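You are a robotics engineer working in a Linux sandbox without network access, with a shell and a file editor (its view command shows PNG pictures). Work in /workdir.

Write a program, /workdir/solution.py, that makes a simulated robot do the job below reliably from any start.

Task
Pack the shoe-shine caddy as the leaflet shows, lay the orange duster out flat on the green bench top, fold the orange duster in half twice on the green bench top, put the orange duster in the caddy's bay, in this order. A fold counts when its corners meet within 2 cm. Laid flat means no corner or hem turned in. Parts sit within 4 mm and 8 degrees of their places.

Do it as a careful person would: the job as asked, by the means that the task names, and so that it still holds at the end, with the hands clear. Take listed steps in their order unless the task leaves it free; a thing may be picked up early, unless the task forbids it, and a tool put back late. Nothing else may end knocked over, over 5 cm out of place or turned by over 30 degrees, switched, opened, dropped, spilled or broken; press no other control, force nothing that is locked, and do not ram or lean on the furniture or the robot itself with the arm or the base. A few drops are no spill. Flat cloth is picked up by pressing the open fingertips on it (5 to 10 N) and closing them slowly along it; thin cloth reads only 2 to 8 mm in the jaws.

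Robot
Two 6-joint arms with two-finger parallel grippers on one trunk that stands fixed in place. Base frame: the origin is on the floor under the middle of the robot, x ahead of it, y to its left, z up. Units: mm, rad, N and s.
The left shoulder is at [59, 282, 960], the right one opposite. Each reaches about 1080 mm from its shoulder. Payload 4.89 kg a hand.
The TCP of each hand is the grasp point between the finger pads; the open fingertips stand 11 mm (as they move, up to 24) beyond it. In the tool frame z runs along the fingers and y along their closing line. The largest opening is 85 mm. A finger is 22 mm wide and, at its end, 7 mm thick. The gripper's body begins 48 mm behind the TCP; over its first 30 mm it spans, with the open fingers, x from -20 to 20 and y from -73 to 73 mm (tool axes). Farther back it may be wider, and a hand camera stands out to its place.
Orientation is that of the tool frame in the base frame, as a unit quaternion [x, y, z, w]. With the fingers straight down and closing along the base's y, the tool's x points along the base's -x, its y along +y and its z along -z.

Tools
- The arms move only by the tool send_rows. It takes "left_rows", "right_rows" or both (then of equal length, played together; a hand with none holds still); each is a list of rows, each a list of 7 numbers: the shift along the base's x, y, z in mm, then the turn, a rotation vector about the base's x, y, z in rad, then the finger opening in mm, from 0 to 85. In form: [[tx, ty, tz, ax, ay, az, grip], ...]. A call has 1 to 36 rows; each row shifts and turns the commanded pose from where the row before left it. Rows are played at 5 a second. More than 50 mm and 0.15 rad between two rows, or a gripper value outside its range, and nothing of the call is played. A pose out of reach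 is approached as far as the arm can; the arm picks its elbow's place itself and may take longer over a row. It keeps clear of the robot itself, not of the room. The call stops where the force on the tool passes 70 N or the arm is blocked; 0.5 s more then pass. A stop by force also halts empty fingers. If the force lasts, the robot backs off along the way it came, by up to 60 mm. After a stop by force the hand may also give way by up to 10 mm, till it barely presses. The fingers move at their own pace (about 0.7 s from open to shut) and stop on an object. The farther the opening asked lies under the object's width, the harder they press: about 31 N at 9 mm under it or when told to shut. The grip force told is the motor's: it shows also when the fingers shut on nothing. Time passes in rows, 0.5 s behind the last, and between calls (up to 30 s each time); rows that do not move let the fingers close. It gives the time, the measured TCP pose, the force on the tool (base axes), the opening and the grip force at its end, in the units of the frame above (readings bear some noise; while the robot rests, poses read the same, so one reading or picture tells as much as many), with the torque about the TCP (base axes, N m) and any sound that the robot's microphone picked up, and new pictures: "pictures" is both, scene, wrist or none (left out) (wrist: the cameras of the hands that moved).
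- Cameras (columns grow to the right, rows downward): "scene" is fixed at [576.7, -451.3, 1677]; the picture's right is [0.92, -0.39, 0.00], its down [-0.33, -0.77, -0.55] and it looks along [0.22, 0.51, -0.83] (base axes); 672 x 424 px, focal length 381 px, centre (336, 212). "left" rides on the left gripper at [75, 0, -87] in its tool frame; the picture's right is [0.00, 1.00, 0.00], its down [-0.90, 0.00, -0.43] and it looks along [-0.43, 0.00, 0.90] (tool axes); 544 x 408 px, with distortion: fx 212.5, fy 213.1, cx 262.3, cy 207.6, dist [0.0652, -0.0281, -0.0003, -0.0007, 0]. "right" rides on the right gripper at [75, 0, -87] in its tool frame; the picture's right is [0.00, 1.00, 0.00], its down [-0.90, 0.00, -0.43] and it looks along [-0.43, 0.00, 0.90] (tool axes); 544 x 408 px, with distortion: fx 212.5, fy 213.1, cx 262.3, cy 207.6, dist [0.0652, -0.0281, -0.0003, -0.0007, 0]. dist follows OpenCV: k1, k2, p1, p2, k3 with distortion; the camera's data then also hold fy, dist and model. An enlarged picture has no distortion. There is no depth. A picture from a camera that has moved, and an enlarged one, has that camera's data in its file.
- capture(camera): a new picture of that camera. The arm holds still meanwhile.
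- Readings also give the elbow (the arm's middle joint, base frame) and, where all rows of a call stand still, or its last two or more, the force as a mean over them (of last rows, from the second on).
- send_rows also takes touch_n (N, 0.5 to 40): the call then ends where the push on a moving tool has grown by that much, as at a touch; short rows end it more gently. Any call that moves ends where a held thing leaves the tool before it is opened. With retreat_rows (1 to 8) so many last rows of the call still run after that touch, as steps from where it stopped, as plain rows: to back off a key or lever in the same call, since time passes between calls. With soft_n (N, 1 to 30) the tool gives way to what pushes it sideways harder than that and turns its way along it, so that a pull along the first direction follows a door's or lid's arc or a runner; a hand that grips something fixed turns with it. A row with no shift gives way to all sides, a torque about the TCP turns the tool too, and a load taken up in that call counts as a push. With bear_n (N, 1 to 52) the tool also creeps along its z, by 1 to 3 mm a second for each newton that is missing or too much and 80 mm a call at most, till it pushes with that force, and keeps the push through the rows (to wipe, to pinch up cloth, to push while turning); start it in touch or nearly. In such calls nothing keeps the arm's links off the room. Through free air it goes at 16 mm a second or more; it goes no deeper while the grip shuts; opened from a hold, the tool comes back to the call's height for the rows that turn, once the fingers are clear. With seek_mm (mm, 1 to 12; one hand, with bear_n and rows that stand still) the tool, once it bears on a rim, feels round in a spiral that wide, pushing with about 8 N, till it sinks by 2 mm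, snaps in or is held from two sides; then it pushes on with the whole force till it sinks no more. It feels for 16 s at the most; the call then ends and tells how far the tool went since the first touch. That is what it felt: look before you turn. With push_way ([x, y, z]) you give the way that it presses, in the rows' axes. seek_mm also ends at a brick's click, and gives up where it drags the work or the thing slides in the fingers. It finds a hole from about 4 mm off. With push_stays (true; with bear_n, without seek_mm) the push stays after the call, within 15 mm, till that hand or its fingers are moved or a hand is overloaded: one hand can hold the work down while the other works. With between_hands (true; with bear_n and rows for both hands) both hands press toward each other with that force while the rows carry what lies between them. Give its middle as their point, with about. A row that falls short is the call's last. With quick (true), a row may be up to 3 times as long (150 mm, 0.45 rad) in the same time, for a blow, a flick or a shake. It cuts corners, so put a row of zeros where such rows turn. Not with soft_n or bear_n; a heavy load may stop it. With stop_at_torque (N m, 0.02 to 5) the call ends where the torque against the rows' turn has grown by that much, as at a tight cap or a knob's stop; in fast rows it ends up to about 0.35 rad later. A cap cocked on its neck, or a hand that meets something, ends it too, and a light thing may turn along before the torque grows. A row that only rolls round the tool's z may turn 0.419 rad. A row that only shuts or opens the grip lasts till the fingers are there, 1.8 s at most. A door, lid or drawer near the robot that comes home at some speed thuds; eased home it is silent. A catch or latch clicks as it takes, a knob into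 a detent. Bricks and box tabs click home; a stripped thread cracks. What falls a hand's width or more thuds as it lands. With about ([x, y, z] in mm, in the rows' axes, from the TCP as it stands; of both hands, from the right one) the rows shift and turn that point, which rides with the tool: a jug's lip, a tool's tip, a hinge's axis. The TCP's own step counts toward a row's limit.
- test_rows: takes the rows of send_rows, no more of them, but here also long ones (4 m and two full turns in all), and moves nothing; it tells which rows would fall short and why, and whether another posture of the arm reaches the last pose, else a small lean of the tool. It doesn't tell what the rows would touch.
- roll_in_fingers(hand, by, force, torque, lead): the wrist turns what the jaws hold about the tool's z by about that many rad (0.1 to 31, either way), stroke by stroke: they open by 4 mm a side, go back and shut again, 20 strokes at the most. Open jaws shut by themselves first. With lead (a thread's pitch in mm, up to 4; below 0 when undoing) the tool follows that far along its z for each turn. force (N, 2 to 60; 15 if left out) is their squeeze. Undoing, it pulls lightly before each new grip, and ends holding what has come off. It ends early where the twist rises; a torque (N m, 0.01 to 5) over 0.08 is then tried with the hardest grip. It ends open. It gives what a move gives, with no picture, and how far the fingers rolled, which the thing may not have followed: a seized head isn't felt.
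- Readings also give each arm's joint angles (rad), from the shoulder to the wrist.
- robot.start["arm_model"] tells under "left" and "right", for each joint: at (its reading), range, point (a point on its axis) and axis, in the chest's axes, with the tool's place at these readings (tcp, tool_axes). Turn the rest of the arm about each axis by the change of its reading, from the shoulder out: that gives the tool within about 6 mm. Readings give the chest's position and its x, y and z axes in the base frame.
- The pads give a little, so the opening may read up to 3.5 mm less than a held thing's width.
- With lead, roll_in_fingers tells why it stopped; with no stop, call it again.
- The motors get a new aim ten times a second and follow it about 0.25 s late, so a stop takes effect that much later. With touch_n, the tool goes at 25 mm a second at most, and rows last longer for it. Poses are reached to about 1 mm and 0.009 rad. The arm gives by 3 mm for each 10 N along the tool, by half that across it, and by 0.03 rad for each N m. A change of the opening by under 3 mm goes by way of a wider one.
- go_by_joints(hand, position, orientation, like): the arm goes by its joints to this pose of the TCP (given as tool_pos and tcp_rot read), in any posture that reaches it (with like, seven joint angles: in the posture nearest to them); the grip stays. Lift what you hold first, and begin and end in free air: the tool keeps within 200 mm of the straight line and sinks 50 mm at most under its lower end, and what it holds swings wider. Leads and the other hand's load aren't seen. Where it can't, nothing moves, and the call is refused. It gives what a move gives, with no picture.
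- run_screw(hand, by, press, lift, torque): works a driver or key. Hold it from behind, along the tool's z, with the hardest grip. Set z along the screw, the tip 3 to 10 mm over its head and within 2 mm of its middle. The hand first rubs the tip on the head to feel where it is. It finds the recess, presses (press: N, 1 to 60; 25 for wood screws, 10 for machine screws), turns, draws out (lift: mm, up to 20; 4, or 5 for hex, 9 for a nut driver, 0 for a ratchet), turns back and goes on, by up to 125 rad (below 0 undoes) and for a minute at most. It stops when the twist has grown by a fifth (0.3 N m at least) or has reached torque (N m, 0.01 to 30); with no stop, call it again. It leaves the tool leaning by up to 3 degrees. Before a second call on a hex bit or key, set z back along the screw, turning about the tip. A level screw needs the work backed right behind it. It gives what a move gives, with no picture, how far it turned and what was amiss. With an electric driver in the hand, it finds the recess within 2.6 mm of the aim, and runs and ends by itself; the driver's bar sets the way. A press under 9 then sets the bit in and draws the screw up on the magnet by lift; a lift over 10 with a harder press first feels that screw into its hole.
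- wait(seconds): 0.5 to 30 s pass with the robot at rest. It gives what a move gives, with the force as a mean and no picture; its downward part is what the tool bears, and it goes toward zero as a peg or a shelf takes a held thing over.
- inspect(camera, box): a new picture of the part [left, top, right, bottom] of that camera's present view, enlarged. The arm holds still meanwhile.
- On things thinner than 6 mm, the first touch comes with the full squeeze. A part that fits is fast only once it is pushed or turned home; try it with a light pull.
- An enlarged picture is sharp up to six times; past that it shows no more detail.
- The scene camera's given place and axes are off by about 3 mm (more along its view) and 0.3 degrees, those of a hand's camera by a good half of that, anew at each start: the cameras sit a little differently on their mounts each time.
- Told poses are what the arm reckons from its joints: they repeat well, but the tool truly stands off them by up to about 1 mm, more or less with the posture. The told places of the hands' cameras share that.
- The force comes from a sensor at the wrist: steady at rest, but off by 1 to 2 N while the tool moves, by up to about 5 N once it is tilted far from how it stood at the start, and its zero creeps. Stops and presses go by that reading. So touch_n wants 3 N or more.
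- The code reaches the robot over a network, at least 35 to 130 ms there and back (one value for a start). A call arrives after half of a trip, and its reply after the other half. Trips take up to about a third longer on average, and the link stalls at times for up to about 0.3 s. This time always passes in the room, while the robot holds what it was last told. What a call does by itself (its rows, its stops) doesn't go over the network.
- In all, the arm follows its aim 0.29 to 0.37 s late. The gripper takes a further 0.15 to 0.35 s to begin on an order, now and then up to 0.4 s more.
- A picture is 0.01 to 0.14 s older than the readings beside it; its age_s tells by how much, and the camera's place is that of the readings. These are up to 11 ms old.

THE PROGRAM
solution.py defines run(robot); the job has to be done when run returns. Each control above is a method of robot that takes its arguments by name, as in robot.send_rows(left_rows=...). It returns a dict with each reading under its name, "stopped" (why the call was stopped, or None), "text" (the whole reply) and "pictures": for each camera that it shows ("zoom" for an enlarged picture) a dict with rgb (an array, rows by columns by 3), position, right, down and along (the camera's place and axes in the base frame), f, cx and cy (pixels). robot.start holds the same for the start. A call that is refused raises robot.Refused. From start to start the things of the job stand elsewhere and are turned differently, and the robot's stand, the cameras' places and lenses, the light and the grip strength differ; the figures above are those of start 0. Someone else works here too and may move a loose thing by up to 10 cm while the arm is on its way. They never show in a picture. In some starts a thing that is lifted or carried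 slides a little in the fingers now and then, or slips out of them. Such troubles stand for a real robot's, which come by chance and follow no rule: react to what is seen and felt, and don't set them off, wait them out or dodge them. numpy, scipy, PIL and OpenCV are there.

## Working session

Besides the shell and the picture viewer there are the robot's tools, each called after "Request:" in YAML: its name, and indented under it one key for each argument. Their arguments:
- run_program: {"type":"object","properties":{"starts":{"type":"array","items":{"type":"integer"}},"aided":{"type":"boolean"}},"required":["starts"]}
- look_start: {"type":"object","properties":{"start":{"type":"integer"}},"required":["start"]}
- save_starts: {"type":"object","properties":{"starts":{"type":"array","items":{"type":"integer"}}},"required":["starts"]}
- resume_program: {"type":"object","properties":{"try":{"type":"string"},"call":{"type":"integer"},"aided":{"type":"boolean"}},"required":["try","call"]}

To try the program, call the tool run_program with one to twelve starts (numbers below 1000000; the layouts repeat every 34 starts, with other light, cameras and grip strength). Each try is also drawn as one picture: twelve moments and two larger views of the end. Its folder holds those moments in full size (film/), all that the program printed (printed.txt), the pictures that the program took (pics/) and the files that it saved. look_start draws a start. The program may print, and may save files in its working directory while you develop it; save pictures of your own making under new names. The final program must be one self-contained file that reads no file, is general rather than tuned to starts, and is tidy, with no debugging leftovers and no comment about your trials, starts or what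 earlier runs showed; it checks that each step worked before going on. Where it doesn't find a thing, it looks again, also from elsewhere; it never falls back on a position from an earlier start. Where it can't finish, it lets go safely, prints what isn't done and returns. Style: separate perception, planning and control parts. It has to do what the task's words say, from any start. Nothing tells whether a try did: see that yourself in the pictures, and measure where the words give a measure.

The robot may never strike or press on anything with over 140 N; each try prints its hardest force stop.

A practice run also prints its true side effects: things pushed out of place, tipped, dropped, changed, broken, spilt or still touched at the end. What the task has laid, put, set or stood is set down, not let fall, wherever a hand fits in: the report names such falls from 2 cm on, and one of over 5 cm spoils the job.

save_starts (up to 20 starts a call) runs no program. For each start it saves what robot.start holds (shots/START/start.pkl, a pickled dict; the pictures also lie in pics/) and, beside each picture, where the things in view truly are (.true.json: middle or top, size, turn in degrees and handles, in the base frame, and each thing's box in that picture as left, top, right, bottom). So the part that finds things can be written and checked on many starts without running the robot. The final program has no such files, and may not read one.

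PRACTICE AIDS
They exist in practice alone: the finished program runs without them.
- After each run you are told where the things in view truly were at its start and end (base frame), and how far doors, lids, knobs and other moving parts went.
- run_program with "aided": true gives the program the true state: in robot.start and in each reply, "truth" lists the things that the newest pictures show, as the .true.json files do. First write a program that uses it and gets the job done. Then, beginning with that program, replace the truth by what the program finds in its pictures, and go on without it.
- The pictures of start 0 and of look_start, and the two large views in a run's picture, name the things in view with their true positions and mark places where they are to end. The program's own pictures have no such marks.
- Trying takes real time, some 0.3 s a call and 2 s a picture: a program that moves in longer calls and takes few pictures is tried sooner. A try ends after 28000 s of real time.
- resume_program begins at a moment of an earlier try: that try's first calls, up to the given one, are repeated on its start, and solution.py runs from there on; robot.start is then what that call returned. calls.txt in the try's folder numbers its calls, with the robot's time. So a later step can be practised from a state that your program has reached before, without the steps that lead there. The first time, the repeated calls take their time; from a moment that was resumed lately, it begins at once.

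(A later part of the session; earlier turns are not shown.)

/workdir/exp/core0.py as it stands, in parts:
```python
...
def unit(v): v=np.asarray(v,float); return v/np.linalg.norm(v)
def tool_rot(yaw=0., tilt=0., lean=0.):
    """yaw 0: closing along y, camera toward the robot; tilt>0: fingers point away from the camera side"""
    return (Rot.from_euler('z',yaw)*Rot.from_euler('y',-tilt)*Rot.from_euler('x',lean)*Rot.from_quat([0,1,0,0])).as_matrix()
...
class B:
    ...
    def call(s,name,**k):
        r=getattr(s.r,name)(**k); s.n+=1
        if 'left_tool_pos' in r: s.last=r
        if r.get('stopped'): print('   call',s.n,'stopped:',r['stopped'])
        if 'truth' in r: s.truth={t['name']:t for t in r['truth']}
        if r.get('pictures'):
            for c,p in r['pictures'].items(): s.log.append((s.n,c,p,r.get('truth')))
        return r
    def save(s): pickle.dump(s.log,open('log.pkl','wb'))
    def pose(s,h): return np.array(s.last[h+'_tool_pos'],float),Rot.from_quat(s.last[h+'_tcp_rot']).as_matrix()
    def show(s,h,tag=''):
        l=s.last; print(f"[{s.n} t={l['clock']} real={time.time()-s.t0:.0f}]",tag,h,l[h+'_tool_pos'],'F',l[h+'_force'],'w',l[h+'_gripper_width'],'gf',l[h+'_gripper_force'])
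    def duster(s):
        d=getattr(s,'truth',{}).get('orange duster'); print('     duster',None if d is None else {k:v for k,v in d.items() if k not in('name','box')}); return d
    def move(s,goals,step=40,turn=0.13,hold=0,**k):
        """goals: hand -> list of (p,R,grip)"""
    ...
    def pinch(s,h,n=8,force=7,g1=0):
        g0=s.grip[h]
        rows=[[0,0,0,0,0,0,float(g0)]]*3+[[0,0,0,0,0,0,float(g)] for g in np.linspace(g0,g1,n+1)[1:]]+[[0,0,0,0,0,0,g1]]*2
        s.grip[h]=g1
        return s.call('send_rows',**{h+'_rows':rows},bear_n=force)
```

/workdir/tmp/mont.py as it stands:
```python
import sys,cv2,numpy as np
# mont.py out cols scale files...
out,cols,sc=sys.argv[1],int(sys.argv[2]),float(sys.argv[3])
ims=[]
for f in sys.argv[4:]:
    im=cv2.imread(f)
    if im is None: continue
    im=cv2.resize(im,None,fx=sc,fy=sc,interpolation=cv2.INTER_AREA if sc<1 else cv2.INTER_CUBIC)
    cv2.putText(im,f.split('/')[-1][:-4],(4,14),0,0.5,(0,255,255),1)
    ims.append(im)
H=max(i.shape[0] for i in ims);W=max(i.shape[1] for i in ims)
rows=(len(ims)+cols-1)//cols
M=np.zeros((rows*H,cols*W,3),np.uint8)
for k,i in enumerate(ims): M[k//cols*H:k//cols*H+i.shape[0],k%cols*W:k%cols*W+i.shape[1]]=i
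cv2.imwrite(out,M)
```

Request:
run_program:
  starts: [4]
  aided: true

```text
start 4: the program ran to its end; ended at 20 s after 8 calls; force stops 0; side effects: shine cloth is still touched; picture: runs/004_start4/film.png
truly, at the start (base frame, mm): black wax tin middle [537.0, -234.0, 753.0], turned -76.0 degrees; brown wax tin middle [432.0, -182.0, 753.0], turned -95.0 degrees; cream wax tin middle [706.0, -188.0, 753.0], turned -79.0 degrees; black dauber middle [473.0, -276.0, 768.0], turned 114.0 degrees; brown dauber middle [429.0, -257.0, 768.0], turned 0.0 degrees; cream dauber middle [871.0, -229.0, 768.0], turned 145.0 degrees; blue cream pot middle [538.0, -308.0, 763.0], turned 33.0 degrees; red cream pot middle [456.0, -363.0, 763.0], turned -6.0 degrees; black buffing brush middle [798.0, -309.0, 758.0], turned -176.0 degrees; brown buffing brush middle [572.0, -427.0, 758.0], turned 36.0 degrees; orange duster middle [626.0, 339.0, 758.0], its own corners [[654.0, 450.0, 741.0], [696.0, 309.0, 748.0], [659.0, 290.0, 766.0], [533.0, 413.0, 746.0]], 30% lying open; green bench top top [730.0, 100.0, 740.0], turned -90.0 degrees; caddy's bay top [502.0, -10.0, 752.0], turned -90.0 degrees; shoe-shine caddy middle [595.0, -10.0, 758.0], turned -90.0 degrees
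truly, at the end (base frame, mm): black wax tin middle [537.0, -234.0, 753.0], turned -76.0 degrees; brown wax tin middle [432.0, -182.0, 753.0], turned -95.0 degrees; cream wax tin middle [706.0, -188.0, 753.0], turned -79.0 degrees; black dauber middle [473.0, -276.0, 768.0], turned 114.0 degrees; brown dauber middle [429.0, -257.0, 768.0], turned 0.0 degrees; cream dauber middle [871.0, -229.0, 768.0], turned 145.0 degrees; blue cream pot middle [538.0, -308.0, 763.0], turned 33.0 degrees; red cream pot middle [456.0, -363.0, 763.0], turned -6.0 degrees; black buffing brush middle [798.0, -309.0, 758.0], turned -176.0 degrees; brown buffing brush middle [572.0, -427.0, 758.0], turned 36.0 degrees; orange duster middle [622.0, 338.0, 1090.0], its own corners [[640.0, 379.0, 1042.0], [691.0, 336.0, 957.0], [667.0, 326.0, 1098.0], [532.0, 330.0, 1055.0]], 16% lying open; green bench top top [730.0, 100.0, 740.0], turned -90.0 degrees; caddy's bay top [502.0, -10.0, 752.0], turned -90.0 degrees; shoe-shine caddy middle [595.0, -10.0, 758.0], turned -90.0 degrees; leaflet middle [926.0, 59.0, 873.0], turned -85.0 degrees
per_width: 50.4
left_gripper_force: 0.3
left_joint angles: [-0.096, 0.55, 0.0, 1.953, 2.506, 1.567, -0.096]
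left_elbow: [282.0, 434.0, 1322.1]
right_tool_pos: [645.8, -272.5, 1018.3]
right_tcp_rot: [-0.001, 1.0, 0.0, 0.0]
right_force: [-0.1, -0.9, 0.0]
right_ft_torque: [0.11, -0.03, -0.01]
right_gripper_width: 85.1
right_gripper_force: 0.2
right_joint angles: [0.023, 0.269, 0.0, 1.585, 1.852, 1.571, 0.021]
right_elbow: [172.0, -409.9, 1370.1]
left joints allow a turn about the tool's z of: [2.967, -3.142]
chest position: [-0.1, 0.1, 959.9]
chest axes: [[1.0, 0.0, 0.0], [0.0, 1.0, 0.0], [0.0, 0.0, 1.0]]
stopped in row 9 (left hand): the force on the tool changed by as much as was asked; the commanded pose now lies on the row's line, as far along as the tool got
[6 t=12.5 real=28] pinched left [626.1, 338.4, 768.1] F [-0.5, -0.3, 8.2] w 3.2 gf 32.1
clock: 12.5
left_tool_pos: [626.1, 338.4, 768.1]
left_tcp_rot: [0.002, 1.0, 0.002, 0.002]
left_force: [-0.5, -0.3, 8.2]
left_mean force: [0.51, -0.77, 7.6]
left_ft_torque: [0.07, 0.01, 0.0]
left_gripper_width: 3.2
left_gripper_force: 32.1
left_joint angles: [-0.093, 0.545, 0.0, 1.953, 2.501, 1.574, -0.094]
left_elbow: [279.9, 432.9, 1323.0]
right_tool_pos: [645.6, -272.5, 1018.5]
right_tcp_rot: [-0.001, 1.0, 0.0, 0.0]
right_force: [-0.2, 0.0, -0.2]
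right_mean force: [-0.04, -0.12, 0.02]
right_ft_torque: [-0.02, -0.03, -0.02]
right_gripper_width: 85.1
right_gripper_force: 0.0
right_joint angles: [0.023, 0.269, 0.0, 1.585, 1.852, 1.571, 0.021]
right_elbow: [172.0, -409.9, 1370.1]
left joints allow a turn about the tool's z of: [2.967, -3.142]
chest position: [-0.3, -0.0, 959.9]
chest axes: [[1.0, 0.0, 0.0002], [0.0, 1.0, 0.0001], [-0.0002, -0.0001, 1.0]]
[7 t=16.2 real=43] lifted left [625.8, 339.9, 1148.0] F [0.5, 0.2, -0.4] w 3.2 gf 31.3
     duster {'centre': [622.0, 338.0, 1090.0], 'corners': [[520.0, 319.0, 1120.0], [529.0, 298.0, 1130.0], [708.0, 369.0, 1014.0], [695.0, 402.0, 1092.0]], 'top_z': 1165.0, 'own_corners': [[640.0, 379.0, 1042.0], [692.0, 335.0, 957.0], [667.0, 326.0, 1098.0], [532.0, 330.0, 1055.0]], 'lies_open': 0.16}
[8 t=19.9 real=56]  right [626.3, 9.7, 1000.7] F [-1.0, 3.0, -1.7] w 85.1 gf 0.0
     duster {'centre': [622.0, 338.0, 1090.0], 'corners': [[520.0, 319.0, 1120.0], [529.0, 298.0, 1130.0], [708.0, 369.0, 1014.0], [695.0, 402.0, 1093.0]], 'top_z': 1166.0, 'own_corners': [[640.0, 379.0, 1042.0], [691.0, 336.0, 957.0], [667.0, 326.0, 1098.0], [532.0, 330.0, 1055.0]], 'lies_open': 0.16}
```

```bash
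cd /workdir/runs/004_start4; grep -E '^\[|duster|stopped' printed.txt | cut -c1-250; ls pics; cd pics;  python3 /workdir/tmp/mont.py /workdir/tmp/a.png 2 1 001_left.png 002_zoom.png 003_zoom.png 004_left.png 005_right.png 005_scene.png
```

```text
     duster {'centre': [626.0, 339.0, 758.0], 'corners': [[516.0, 387.0, 746.0], [605.0, 258.0, 783.0], [723.0, 364.0, 751.0], [654.0, 450.0, 741.0]], 'top_z': 795.0, 'own_corners': [[654.0, 450.0, 741.0], [696.0, 309.0, 748.0], [659.0, 290.0, 766.0]
[1 t=1.5 real=1]  left [665.5, 338.6, 999.9] F [0.8, -0.3, 0.4] w 85.1 gf 0.0
[4 t=3.4 real=3]  left [626.5, 339.7, 830.5] F [1.1, -0.7, 0.2] w 50.4 gf 0.0
   call 5 stopped: stopped in row 9 (left hand): the force on the tool changed by as much as was asked; the commanded pose now lies on the row's line, as far along as the tool got
[5 t=7.0 real=11] touch left [626.2, 338.9, 765.3] F [0.9, -0.1, 2.1] w 50.4 gf 0.3
stopped in row 9 (left hand): the force on the tool changed by as much as was asked; the commanded pose now lies on the row's line, as far along as the tool got
[6 t=12.5 real=28] pinched left [626.1, 338.4, 768.1] F [-0.5, -0.3, 8.2] w 3.2 gf 32.1
[7 t=16.2 real=43] lifted left [625.8, 339.9, 1148.0] F [0.5, 0.2, -0.4] w 3.2 gf 31.3
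     duster {'centre': [622.0, 338.0, 1090.0], 'corners': [[520.0, 319.0, 1120.0], [529.0, 298.0, 1130.0], [708.0, 369.0, 1014.0], [695.0, 402.0, 1092.0]], 'top_z': 1165.0, 'own_corners': [[640.0, 379.0, 1042.0], [692.0, 335.0, 957.0], [667.0, 326.0,
[8 t=19.9 real=56]  right [626.3, 9.7, 1000.7] F [-1.0, 3.0, -1.7] w 85.1 gf 0.0
     duster {'centre': [622.0, 338.0, 1090.0], 'corners': [[520.0, 319.0, 1120.0], [529.0, 298.0, 1130.0], [708.0, 369.0, 1014.0], [695.0, 402.0, 1093.0]], 'top_z': 1166.0, 'own_corners': [[640.0, 379.0, 1042.0], [691.0, 336.0, 957.0], [667.0, 326.0,
000_left.json
000_left.png
000_right.json
000_right.png
000_scene.json
000_scene.png
001_left.json
001_left.png
002_zoom.json
002_zoom.png
003_zoom.json
003_zoom.png
009_left.json
009_left.png
009_scene.json
009_scene.png
010_right.json
010_right.png
010_scene.json
010_scene.png[ WARN:0@0.035] global loadsave.cpp:275 findDecoder imread_('004_left.png'): can't open/read file: check file path/integrity
[ WARN:0@0.035] global loadsave.cpp:275 findDecoder imread_('005_right.png'): can't open/read file: check file path/integrity
[ WARN:0@0.035] global loadsave.cpp:275 findDecoder imread_('005_scene.png'): can't open/read file: check file path/integrity
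```

View /workdir/tmp/a.png

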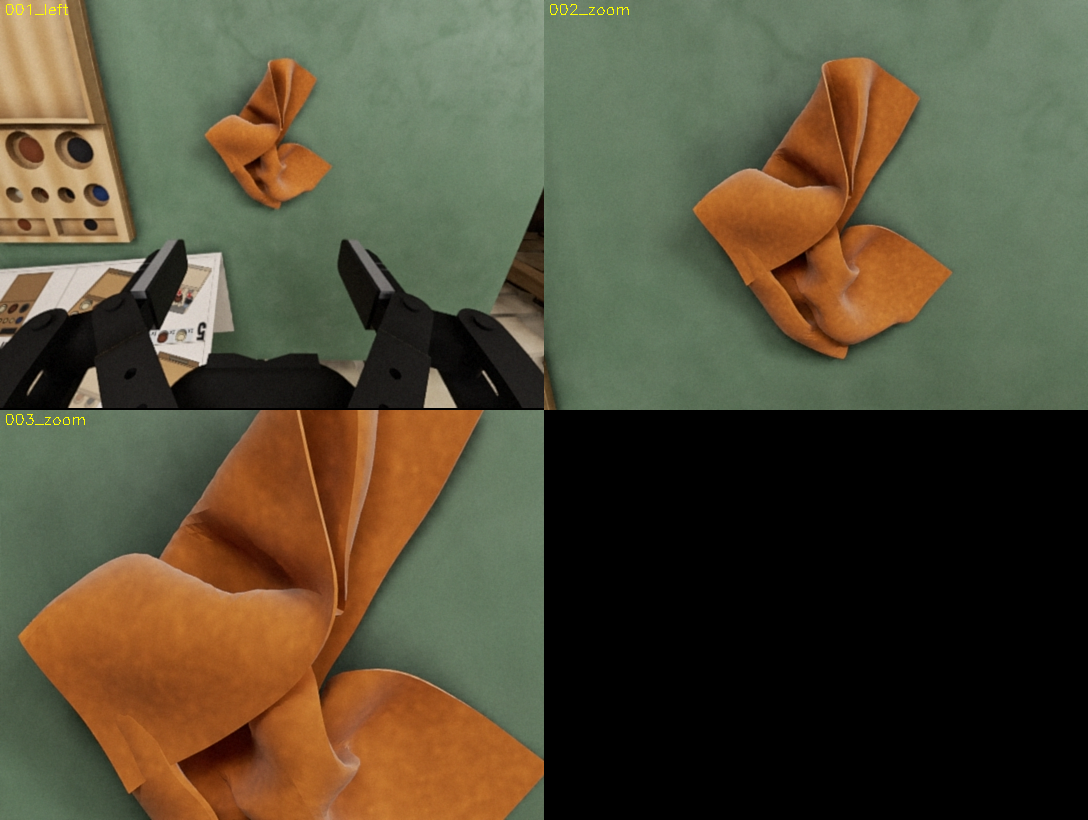

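```bash
cd /workdir/runs/004_start4/pics;  python3 /workdir/tmp/mont.py /workdir/tmp/a.png 2 1 009_left.png 010_right.png 010_scene.png ../film/11*.png; python3 -c "
import cv2;print(cv2.imread('../film.png').shape)"; ls ../film; python3 -c "import mujoco" ; pip list 2>/dev/null | head -50; which gcc g++ cc clang
```

```text
(1000, 1280, 3)
00_0s.png
01_0s.png
02_7s.png
03_7s.png
04_13s.png
05_13s.png
06_16s.png
07_16s.png
08_20s.png
09_20s.png
10_20s.png
11_20s.pngwhich: no gcc in (/usr/local/sbin:/usr/local/bin:/usr/sbin:/usr/bin:/sbin:/bin)
which: no g++ in (/usr/local/sbin:/usr/local/bin:/usr/sbin:/usr/bin:/sbin:/bin)
which: no cc in (/usr/local/sbin:/usr/local/bin:/usr/sbin:/usr/bin:/sbin:/bin)
which: no clang in (/usr/local/sbin:/usr/local/bin:/usr/sbin:/usr/bin:/sbin:/bin)
```

View /workdir/tmp/a.png

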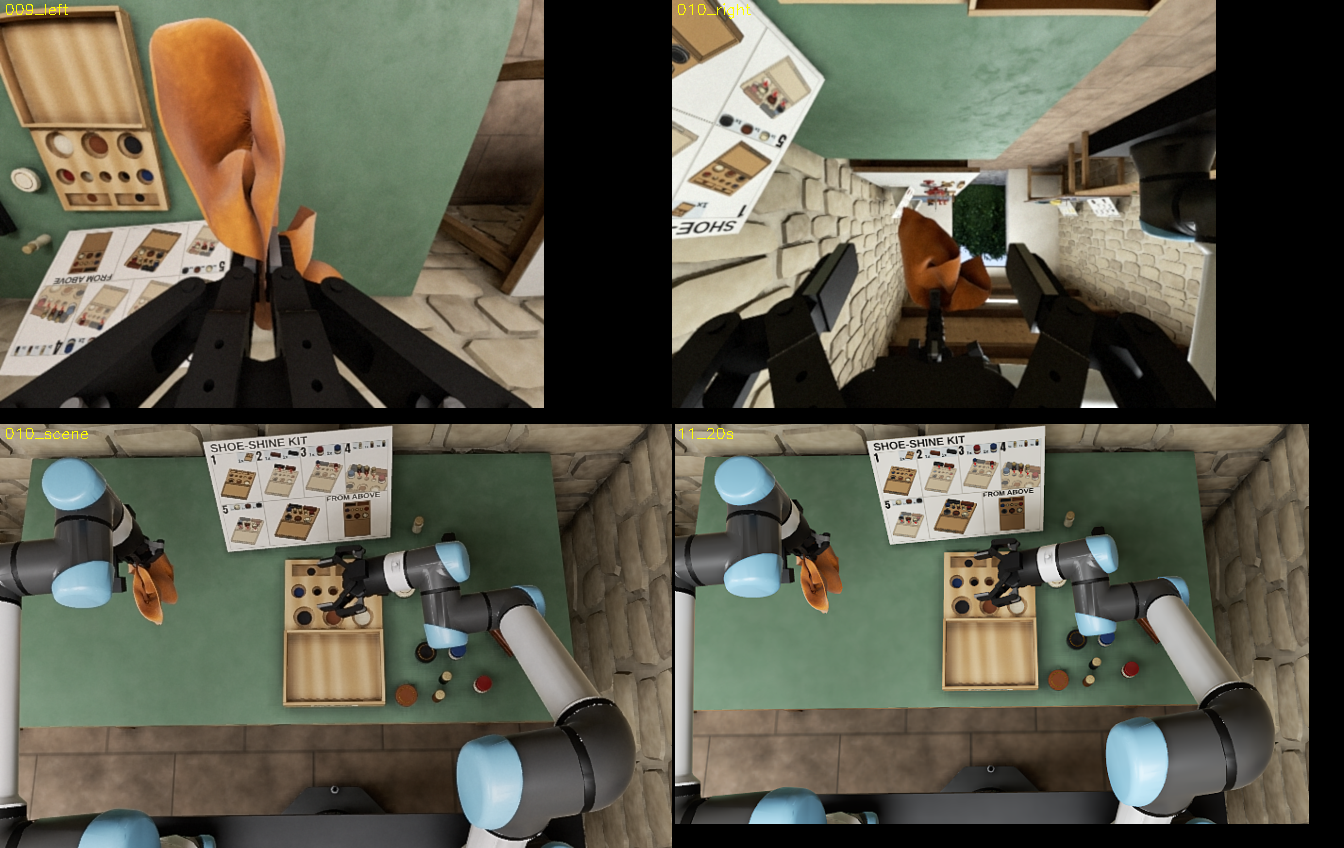

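```bash
cd /workdir; cat >> exp/core0.py <<'E'
def look(b,h,c,z=1030):
    b.move({h:([c[0]+40,c[1],z],tool_rot(0,-0.1),85)},step=49); b.call('inspect',camera=h,box=[100,0,425,240]); return b.duster()
def grab(b,h,p,yaw,w=40,tilt=0,force=7,ztop=785):
    R=tool_rot(yaw,tilt)
    b.move({h:[([p[0],p[1],ztop+60],R,w),([p[0],p[1],ztop],R,w)]},step=49)
    b.move({h:([p[0],p[1],748],R,w)},touch_n=4,step=10); b.show(h,'touch')
    b.pinch(h,n=6,force=force); b.show(h,'pinched')
E
cat > exp/e2.py <<'E'
def run(robot):
    b=B(robot); b.truth={t['name']:t for t in robot.start['truth']}; d=b.duster(); c=np.array(d['own_corners'][0])
    grab(b,'left',c+[0,-16,0],0,w=40)
    b.call('capture',camera='left')
    b.move({'left':([620,400,1230],None,None),'right':([620,50,1050],tool_rot(np.pi/2,1.1),85)},hold=5,pictures='wrist'); b.show('left','lifted'); b.duster()
    b.call('inspect',camera='right',box=[120,60,400,300])
    b.move({'left':[([620,620,1150],None,None),([620,250,790],None,None),([620,200,770],None,None)]},hold=2,pictures='scene'); b.duster()
    b.move({'left':[(None,None,50)]},hold=3); b.move({'left':([620,200,860],None,None)})
    look(b,'left',[620,360])
    b.save()
E
cat exp/core0.py exp/e2.py > solution.py
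cat > tmp/last.sh <<'E'
#!/bin/bash
# last.sh [cols scale] : montage of the newest run's pictures
d=$(ls -d /workdir/runs/* | tail -1); cd $d/pics; python3 /workdir/tmp/mont.py /workdir/tmp/a.png ${1:-3} ${2:-0.8} $(ls *.png | grep -v '^000'); echo $d
E
chmod +x tmp/last.sh
```

```text
(no output)
```

Request:
run_program:
  starts: [4]
  aided: true

```text
start 4: the program ran to its end; ended at 24 s after 11 calls; force stops 0; side effects: none; picture: runs/005_start4/film.png
truly, at the start (base frame, mm): black wax tin middle [537.0, -234.0, 753.0], turned -76.0 degrees; brown wax tin middle [432.0, -182.0, 753.0], turned -95.0 degrees; cream wax tin middle [706.0, -188.0, 753.0], turned -79.0 degrees; black dauber middle [473.0, -276.0, 768.0], turned 114.0 degrees; brown dauber middle [429.0, -257.0, 768.0], turned 0.0 degrees; cream dauber middle [871.0, -229.0, 768.0], turned 145.0 degrees; blue cream pot middle [538.0, -308.0, 763.0], turned 33.0 degrees; red cream pot middle [456.0, -363.0, 763.0], turned -6.0 degrees; black buffing brush middle [798.0, -309.0, 758.0], turned -176.0 degrees; brown buffing brush middle [572.0, -427.0, 758.0], turned 36.0 degrees; orange duster middle [626.0, 339.0, 758.0], its own corners [[654.0, 450.0, 741.0], [696.0, 309.0, 748.0], [659.0, 290.0, 766.0], [533.0, 413.0, 746.0]], 30% lying open; green bench top top [730.0, 100.0, 740.0], turned -90.0 degrees; caddy's bay top [502.0, -10.0, 752.0], turned -90.0 degrees; shoe-shine caddy middle [595.0, -10.0, 758.0], turned -90.0 degrees
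truly, at the end (base frame, mm): black wax tin middle [537.0, -234.0, 753.0], turned -76.0 degrees; brown wax tin middle [432.0, -182.0, 753.0], turned -95.0 degrees; cream wax tin middle [706.0, -188.0, 753.0], turned -79.0 degrees; black dauber middle [473.0, -276.0, 768.0], turned 114.0 degrees; brown dauber middle [429.0, -257.0, 768.0], turned 0.0 degrees; cream dauber middle [871.0, -229.0, 768.0], turned 145.0 degrees; blue cream pot middle [538.0, -308.0, 763.0], turned 33.0 degrees; red cream pot middle [456.0, -363.0, 763.0], turned -6.0 degrees; black buffing brush middle [798.0, -309.0, 758.0], turned -176.0 degrees; brown buffing brush middle [572.0, -427.0, 758.0], turned 36.0 degrees; orange duster middle [625.0, 340.0, 757.0], its own corners [[654.0, 453.0, 754.0], [696.0, 309.0, 748.0], [659.0, 290.0, 767.0], [533.0, 414.0, 746.0]], 32% lying open; green bench top top [730.0, 100.0, 740.0], turned -90.0 degrees; caddy's bay top [502.0, -10.0, 752.0], turned -90.0 degrees; shoe-shine caddy middle [595.0, -10.0, 758.0], turned -90.0 degrees; leaflet middle [926.0, 59.0, 873.0], turned -85.0 degrees
     duster {'centre': [626.0, 339.0, 758.0], 'corners': [[516.0, 387.0, 746.0], [605.0, 258.0, 783.0], [723.0, 364.0, 751.0], [654.0, 450.0, 741.0]], 'top_z': 795.0, 'own_corners': [[654.0, 450.0, 741.0], [696.0, 309.0, 748.0], [659.0, 290.0, 766.0], [533.0, 413.0, 746.0]], 'lies_open': 0.3}
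   call 2 stopped: stopped in row 4 (left hand): the force on the tool changed by as much as was asked; the commanded pose now lies on the row's line, as far along as the tool got
[2 t=4.2 real=4] touch left [654.1, 434.6, 764.4] F [0.5, 0.3, 1.7] w 40.9 gf 0.1
[3 t=8.4 real=14] pinched left [654.8, 434.3, 765.9] F [1.1, 0.0, 6.5] w 0.0 gf 25.2
[5 t=13.2 real=21] lifted left [619.7, 399.9, 1226.3] F [0.5, -0.6, 0.0] w 0.0 gf 26.0
     duster {'centre': [626.0, 341.0, 758.0], 'corners': [[516.0, 387.0, 746.0], [605.0, 259.0, 783.0], [723.0, 365.0, 752.0], [654.0, 453.0, 754.0]], 'top_z': 794.0, 'own_corners': [[654.0, 453.0, 754.0], [696.0, 309.0, 748.0], [659.0, 291.0, 766.0], [533.0, 414.0, 746.0]], 'lies_open': 0.31}
     duster {'centre': [625.0, 340.0, 757.0], 'corners': [[513.0, 377.0, 759.0], [603.0, 253.0, 777.0], [723.0, 365.0, 752.0], [654.0, 453.0, 754.0]], 'top_z': 790.0, 'own_corners': [[654.0, 453.0, 754.0], [696.0, 309.0, 748.0], [659.0, 290.0, 767.0], [533.0, 414.0, 746.0]], 'lies_open': 0.32}
     duster {'centre': [625.0, 340.0, 757.0], 'corners': [[513.0, 377.0, 759.0], [603.0, 253.0, 777.0], [723.0, 365.0, 752.0], [654.0, 453.0, 754.0]], 'top_z': 790.0, 'own_corners': [[654.0, 453.0, 754.0], [696.0, 309.0, 748.0], [659.0, 290.0, 767.0], [533.0, 414.0, 746.0]], 'lies_open': 0.32}
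```

```bash
/workdir/tmp/last.sh
```

```text
/workdir/runs/005_start4
```

View /workdir/tmp/a.png

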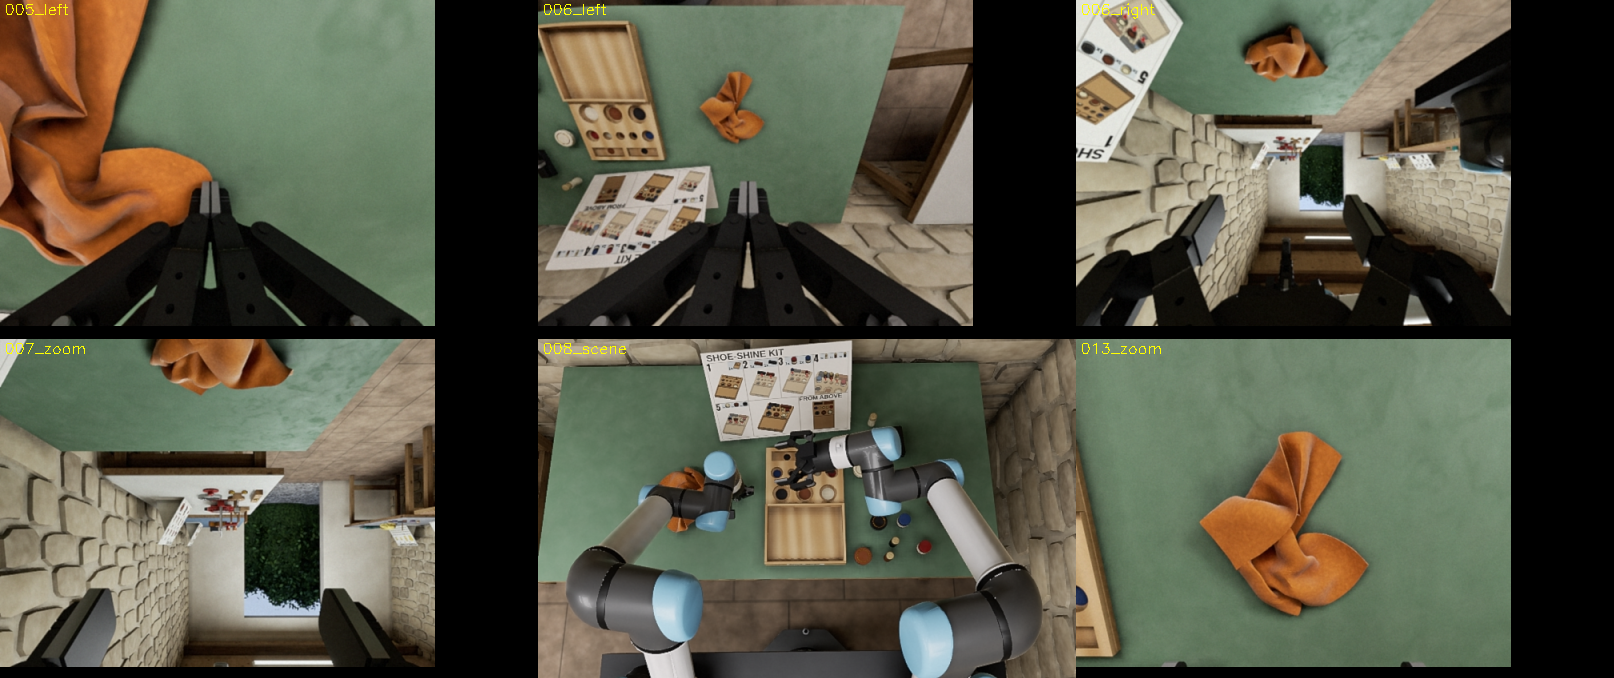

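```bash
cd /workdir; cat > exp/e2.py <<'E'
def run(robot):
    b=B(robot); b.truth={t['name']:t for t in robot.start['truth']}; d=b.duster(); c=np.array(d['own_corners'][0])
    for ins,yaw,w in [(28,np.pi/2,40),(35,np.pi/2,55),(40,0,55)]:
        grab(b,'left',c+[0,-ins,0],yaw,w=w)
        b.call('capture',camera='left')
        if b.last['left_gripper_width']>0.8: break
        b.move({'left':(b.pose('left')[0]+[0,0,40],None,50)})
    b.move({'left':([620,400,1230],None,None),'right':([620,50,1150],tool_rot(np.pi/2,0.8),85)},hold=5,pictures='wrist'); b.show('left','lifted'); b.duster()
    b.call('inspect',camera='right',box=[120,60,400,300])
    b.move({'left':[([620,620,1150],None,None),([620,250,790],None,None),([620,200,770],None,None)]},hold=2,pictures='scene'); b.duster()
    b.move({'left':[(None,None,50)]},hold=3); b.move({'left':([620,200,860],None,None)})
    look(b,'left',[620,360])
    b.save()
E
cat exp/core0.py exp/e2.py > solution.py
```

```text
(no output)
```

Request:
run_program:
  starts: [4]
  aided: true

```text
start 4: the program ran to its end; ended at 32 s after 11 calls; force stops 0; side effects: none; picture: runs/006_start4/film.png
truly, at the start (base frame, mm): black wax tin middle [537.0, -234.0, 753.0], turned -76.0 degrees; brown wax tin middle [432.0, -182.0, 753.0], turned -95.0 degrees; cream wax tin middle [706.0, -188.0, 753.0], turned -79.0 degrees; black dauber middle [473.0, -276.0, 768.0], turned 114.0 degrees; brown dauber middle [429.0, -257.0, 768.0], turned 0.0 degrees; cream dauber middle [871.0, -229.0, 768.0], turned 145.0 degrees; blue cream pot middle [538.0, -308.0, 763.0], turned 33.0 degrees; red cream pot middle [456.0, -363.0, 763.0], turned -6.0 degrees; black buffing brush middle [798.0, -309.0,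 758.0], turned -176.0 degrees; brown buffing brush middle [572.0, -427.0, 758.0], turned 36.0 degrees; orange duster middle [626.0, 339.0, 758.0], its own corners [[654.0, 450.0, 741.0], [696.0, 309.0, 748.0], [659.0, 290.0, 766.0], [533.0, 413.0, 746.0]], 30% lying open; green bench top top [730.0, 100.0, 740.0], turned -90.0 degrees; caddy's bay top [502.0, -10.0, 752.0], turned -90.0 degrees; shoe-shine caddy middle [595.0, -10.0, 758.0], turned -90.0 degrees
truly, at the end (base frame, mm): black wax tin middle [537.0, -234.0, 753.0], turned -76.0 degrees; brown wax tin middle [432.0, -182.0, 753.0], turned -95.0 degrees; cream wax tin middle [706.0, -188.0, 753.0], turned -79.0 degrees; black dauber middle [473.0, -276.0, 768.0], turned 114.0 degrees; brown dauber middle [429.0, -257.0, 768.0], turned 0.0 degrees; blue cream pot middle [538.0, -308.0, 763.0], turned 33.0 degrees; red cream pot middle [456.0, -363.0, 763.0], turned -6.0 degrees; black buffing brush middle [798.0, -309.0, 758.0], turned -176.0 degrees; brown buffing brush middle [572.0, -427.0, 758.0], turned 36.0 degrees; orange duster middle [627.0, 335.0, 747.0], its own corners [[658.0, 139.0, 741.0], [699.0, 364.0, 741.0], [590.0, 504.0, 742.0], [681.0, 404.0, 746.0]], 43% lying open; green bench top top [730.0, 100.0, 740.0], turned -90.0 degrees; caddy's bay top [502.0, -10.0, 752.0], turned -90.0 degrees; shoe-shine caddy middle [595.0, -10.0, 758.0], turned -90.0 degrees; leaflet middle [926.0, 59.0, 873.0], turned -85.0 degrees
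     duster {'centre': [626.0, 339.0, 758.0], 'corners': [[516.0, 387.0, 746.0], [605.0, 258.0, 783.0], [723.0, 364.0, 751.0], [654.0, 450.0, 741.0]], 'top_z': 795.0, 'own_corners': [[654.0, 450.0, 741.0], [696.0, 309.0, 748.0], [659.0, 290.0, 766.0], [533.0, 413.0, 746.0]], 'lies_open': 0.3}
   call 2 stopped: stopped in row 4 (left hand): the force on the tool changed by as much as was asked; the commanded pose now lies on the row's line, as far along as the tool got
[2 t=5.5 real=4] touch left [654.5, 421.8, 764.5] F [0.0, 0.2, 1.6] w 40.9 gf 0.3
[3 t=14.4 real=21] pinched left [654.5, 422.0, 766.2] F [1.1, -0.6, 6.9] w 5.6 gf 3.6
[5 t=19.0 real=34] lifted left [618.7, 399.6, 1227.3] F [1.0, 0.3, 0.1] w 2.3 gf 32.0
     duster {'centre': [620.0, 376.0, 1029.0], 'corners': [[553.0, 338.0, 907.0], [683.0, 356.0, 971.0], [710.0, 396.0, 978.0], [576.0, 426.0, 910.0]], 'top_z': 1220.0, 'own_corners': [[620.0, 421.0, 1220.0], [710.0, 396.0, 978.0], [542.0, 365.0, 865.0], [683.0, 402.0, 965.0]], 'lies_open': 0.17}
     duster {'centre': [625.0, 337.0, 748.0], 'corners': [[573.0, 477.0, 749.0], [620.0, 178.0, 740.0], [660.0, 214.0, 755.0], [590.0, 505.0, 743.0]], 'top_z': 768.0, 'own_corners': [[621.0, 220.0, 767.0], [699.0, 364.0, 741.0], [590.0, 505.0, 743.0], [681.0, 405.0, 746.0]], 'lies_open': 0.4}
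     duster {'centre': [627.0, 335.0, 747.0], 'corners': [[572.0, 476.0, 748.0], [658.0, 139.0, 741.0], [658.0, 139.0, 741.0], [590.0, 504.0, 742.0]], 'top_z': 768.0, 'own_corners': [[658.0, 139.0, 741.0], [699.0, 364.0, 741.0], [590.0, 504.0, 742.0], [681.0, 404.0, 746.0]], 'lies_open': 0.43}
```

```bash
/workdir/tmp/last.sh
```

```text
/workdir/runs/006_start4
```

View /workdir/tmp/a.png

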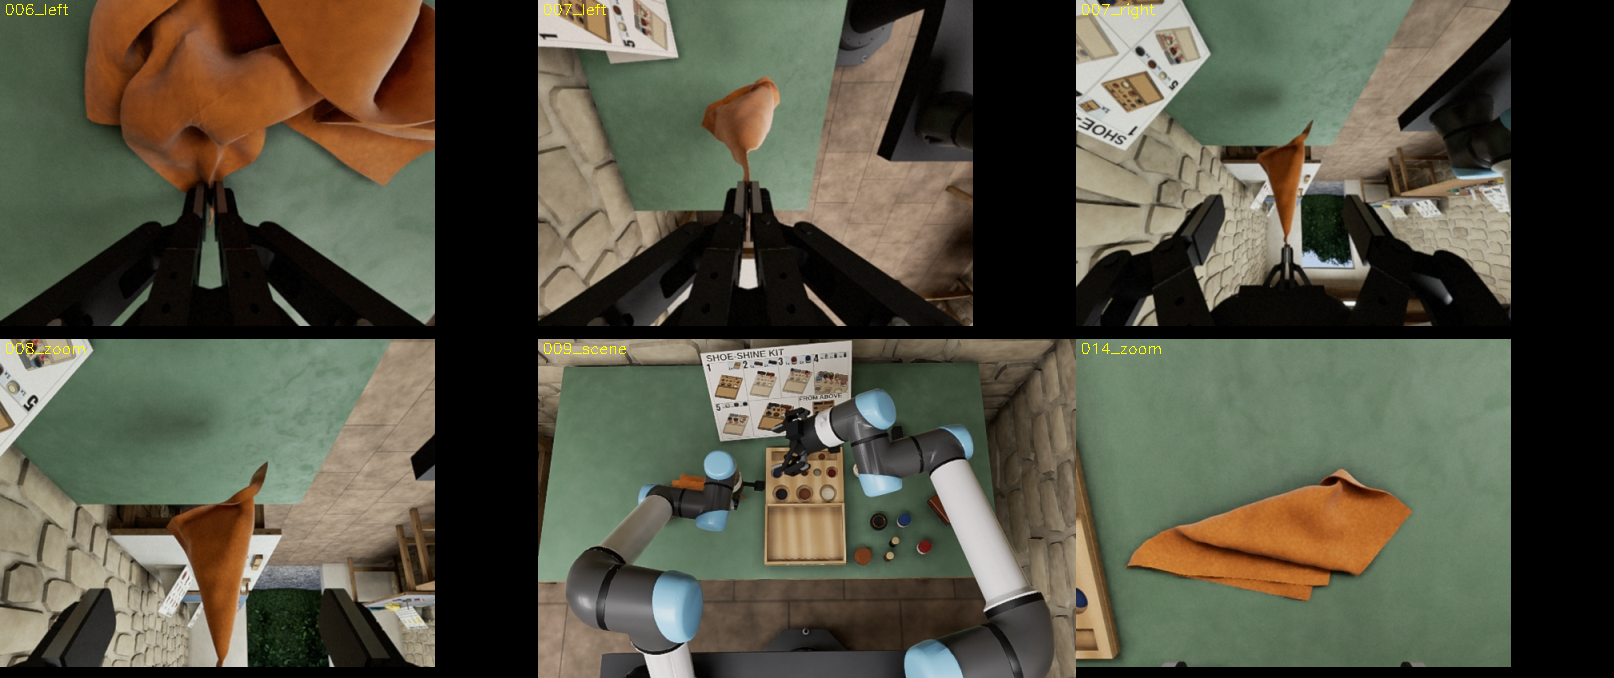

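```bash
cd /workdir; cat >> exp/core0.py <<'E'
def near_yaw(a,ref=0):
    return (a-ref+np.pi/2)%np.pi-np.pi/2+ref
def grab2(b,P,w=40,force=7,ztop=780,n=4):
    """P: hand->(p,yaw)"""
    b.move({h:[([p[0],p[1],ztop+60],tool_rot(y),w),([p[0],p[1],ztop],tool_rot(y),w)] for h,(p,y) in P.items()},step=49)
    for h,(p,y) in P.items():
        b.move({h:([p[0],p[1],748],tool_rot(y),w)},touch_n=4,step=10); b.show(h,'touch')
        b.pinch(h,n=n,force=force); b.show(h,'pinched')
E
cat > exp/e3.py <<'E'
def run(robot):
    b=B(robot); b.truth={t['name']:t for t in robot.start['truth']}; d=b.duster(); C=np.array(d['own_corners'])
    b.move({'right':([600,100,1000],tool_rot(),85),'left':([680,400,1000],tool_rot(),85)})
    d0=unit([-0.05,1,0]); d1=unit([-0.72,-0.69,0])
    grab2(b,{'right':(C[0]+30*d0,near_yaw(np.arctan2(d0[1],d0[0]),0.5)),'left':(C[1]+28*d1,near_yaw(np.arctan2(d1[1],d1[0])))})
    b.move({'left':([650,440,1100],tool_rot(np.pi/2),None),'right':([650,220,1100],tool_rot(np.pi/2),None)},hold=3,pictures='both'); b.duster(); b.show('left'); b.show('right')
    for y in (450,460,470):
        b.move({'left':([650,y,1100],None,None)},hold=3); b.show('left'); b.show('right')
        if abs(b.last['left_force'][1])>4: break
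    b.call('capture',camera='scene'); b.duster()
    yl=b.pose('left')[0][1]-5
    path=[(750,1100),(750,1010),(640,900),(520,790),(450,772)]
    b.move({'left':[([x,yl,z],None,None) for x,z in path],'right':[([x,220,z],None,None) for x,z in path]},step=30,pictures='scene'); b.duster()
    b.move({'left':(None,None,40),'right':(None,None,40)},hold=3)
    b.move({'left':[([450,yl,850],None,None)]*2,'right':[([450,220,850],None,None),([450,0,1000],tool_rot(),None)]})
    look(b,'left',[600,330],1080)
    b.save()
E
cat exp/core0.py exp/e3.py > solution.py
```

```text
(no output)
```

Request:
resume_program:
  try: "006_start4"
  call: 11
  aided: true

```text
start 4: the program ran to its end; ended at 73 s after 16 calls; force stops 0; side effects: none; picture: runs/007_start4/film.png
truly, at the start (base frame, mm): black wax tin middle [537.0, -234.0, 753.0], turned -76.0 degrees; brown wax tin middle [432.0, -182.0, 753.0], turned -95.0 degrees; cream wax tin middle [706.0, -188.0, 753.0], turned -79.0 degrees; black dauber middle [473.0, -276.0, 768.0], turned 114.0 degrees; brown dauber middle [429.0, -257.0, 768.0], turned 0.0 degrees; cream dauber middle [871.0, -229.0, 768.0], turned 145.0 degrees; blue cream pot middle [538.0, -308.0, 763.0], turned 33.0 degrees; red cream pot middle [456.0, -363.0, 763.0], turned -6.0 degrees; black buffing brush middle [798.0, -309.0, 758.0], turned -176.0 degrees; brown buffing brush middle [572.0, -427.0, 758.0], turned 36.0 degrees; orange duster middle [626.0, 339.0, 758.0], its own corners [[654.0, 450.0, 741.0], [696.0, 309.0, 748.0], [659.0, 290.0, 766.0], [533.0, 413.0, 746.0]], 30% lying open; green bench top top [730.0, 100.0, 740.0], turned -90.0 degrees; caddy's bay top [502.0, -10.0, 752.0], turned -90.0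 degrees; shoe-shine caddy middle [595.0, -10.0, 758.0], turned -90.0 degrees
truly, at the end (base frame, mm): black wax tin middle [537.0, -234.0, 753.0], turned -76.0 degrees; brown wax tin middle [432.0, -182.0, 753.0], turned -95.0 degrees; cream wax tin middle [706.0, -188.0, 753.0], turned -79.0 degrees; black dauber middle [473.0, -276.0, 768.0], turned 114.0 degrees; brown dauber middle [429.0, -257.0, 768.0], turned 0.0 degrees; cream dauber middle [871.0, -229.0, 768.0], turned 145.0 degrees; blue cream pot middle [538.0, -308.0, 763.0], turned 33.0 degrees; red cream pot middle [456.0, -363.0, 763.0], turned -6.0 degrees; black buffing brush middle [798.0, -309.0, 758.0], turned -176.0 degrees; brown buffing brush middle [572.0, -427.0, 758.0], turned 36.0 degrees; orange duster middle [669.0, 215.0, 761.0], its own corners [[770.0, 216.0, 741.0], [701.0, 170.0, 749.0], [725.0, 198.0, 741.0], [613.0, 226.0, 742.0]], 19% lying open; green bench top top [730.0, 100.0, 740.0], turned -90.0 degrees; caddy's bay top [502.0, -10.0, 752.0], turned -90.0 degrees; shoe-shine caddy middle [595.0, -10.0, 758.0], turned -90.0 degrees
e tool got
[3 t=41.2 real=7] touch right [657.0, 169.1, 764.2] F [-0.2, -0.1, 1.5] w 40.0 gf 0.3
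[4 t=45.1 real=16] pinched right [657.3, 169.4, 768.5] F [1.0, -2.2, 7.7] w 7.2 gf 18.5
   call 5 stopped: stopped in row 3 (left hand): the force on the tool changed by as much as was asked; the commanded pose now lies on the row's line, as far along as the tool got
[5 t=46.7 real=20] touch left [678.7, 343.8, 765.8] F [0.1, -0.5, 1.9] w 40.0 gf 0.5
[6 t=55.0 real=47] pinched left [678.9, 343.6, 767.2] F [0.0, -0.4, 6.5] w 3.2 gf 8.3
     duster {'centre': [658.0, 322.0, 908.0], 'corners': [[643.0, 453.0, 985.0], [640.0, 183.0, 1013.0], [676.0, 184.0, 817.0], [667.0, 456.0, 1022.0]], 'top_z': 1038.0, 'own_corners': [[640.0, 183.0, 1013.0], [664.0, 186.0, 806.0], [651.0, 447.0, 761.0], [667.0, 456.0, 1022.0]], 'lies_open': 0.15}
[7 t=57.2 real=56]  left [653.0, 427.2, 1059.1] F [0.5, -6.7, -0.8] w 2.0 gf 4.8
[7 t=57.2 real=56]  right [649.0, 212.1, 1036.1] F [0.0, 6.4, 0.1] w 2.3 gf 31.6
   call 8 stopped: stopped in row 3 (left hand): the held thing left the tool; the commanded pose is now the measured one
[8 t=58.4 real=59]  left [650.7, 442.6, 1081.4] F [0.2, 0.4, 0.4] w 0.4 gf 0.1
[8 t=58.4 real=59]  right [649.8, 210.0, 1035.6] F [0.4, -0.2, -0.8] w 2.3 gf 31.6
[9 t=59.9 real=61]  left [650.6, 459.0, 1100.0] F [0.3, -0.2, -0.2] w 0.4 gf 0.0
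[9 t=59.9 real=61]  right [649.9, 209.8, 1035.7] F [0.2, 0.1, -0.1] w 2.3 gf 31.9
[10 t=61.4 real=64]  left [649.8, 470.5, 1099.7] F [0.2, -0.5, -0.1] w 0.4 gf 0.1
[10 t=61.4 real=64]  right [649.9, 209.8, 1035.7] F [-0.1, 0.1, -0.1] w 2.3 gf 32.0
     duster {'centre': [660.0, 213.0, 861.0], 'corners': [[601.0, 232.0, 815.0], [612.0, 186.0, 757.0], [732.0, 167.0, 819.0], [689.0, 262.0, 787.0]], 'top_z': 1033.0, 'own_corners': [[641.0, 181.0, 1011.0], [732.0, 167.0, 819.0], [726.0, 196.0, 741.0], [601.0, 232.0, 815.0]], 'lies_open': 0.13}
     duster {'centre': [661.0, 213.0, 862.0], 'corners': [[603.0, 234.0, 816.0], [613.0, 188.0, 758.0], [732.0, 166.0, 820.0], [692.0, 262.0, 789.0]], 'top_z': 1035.0, 'own_corners': [[643.0, 180.0, 1012.0], [732.0, 166.0, 820.0], [726.0, 196.0, 741.0], [603.0, 234.0, 816.0]], 'lies_open': 0.13}
     duster {'centre': [669.0, 215.0, 761.0], 'corners': [[596.0, 191.0, 781.0], [692.0, 155.0, 747.0], [770.0, 216.0, 741.0], [667.0, 284.0, 746.0]], 'top_z': 801.0, 'own_corners': [[770.0, 216.0, 741.0], [701.0, 170.0, 749.0], [725.0, 198.0, 741.0], [613.0, 226.0, 742.0]], 'lies_open': 0.19}
```

```bash
/workdir/tmp/last.sh
```

```text
/workdir/runs/007_start4
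```

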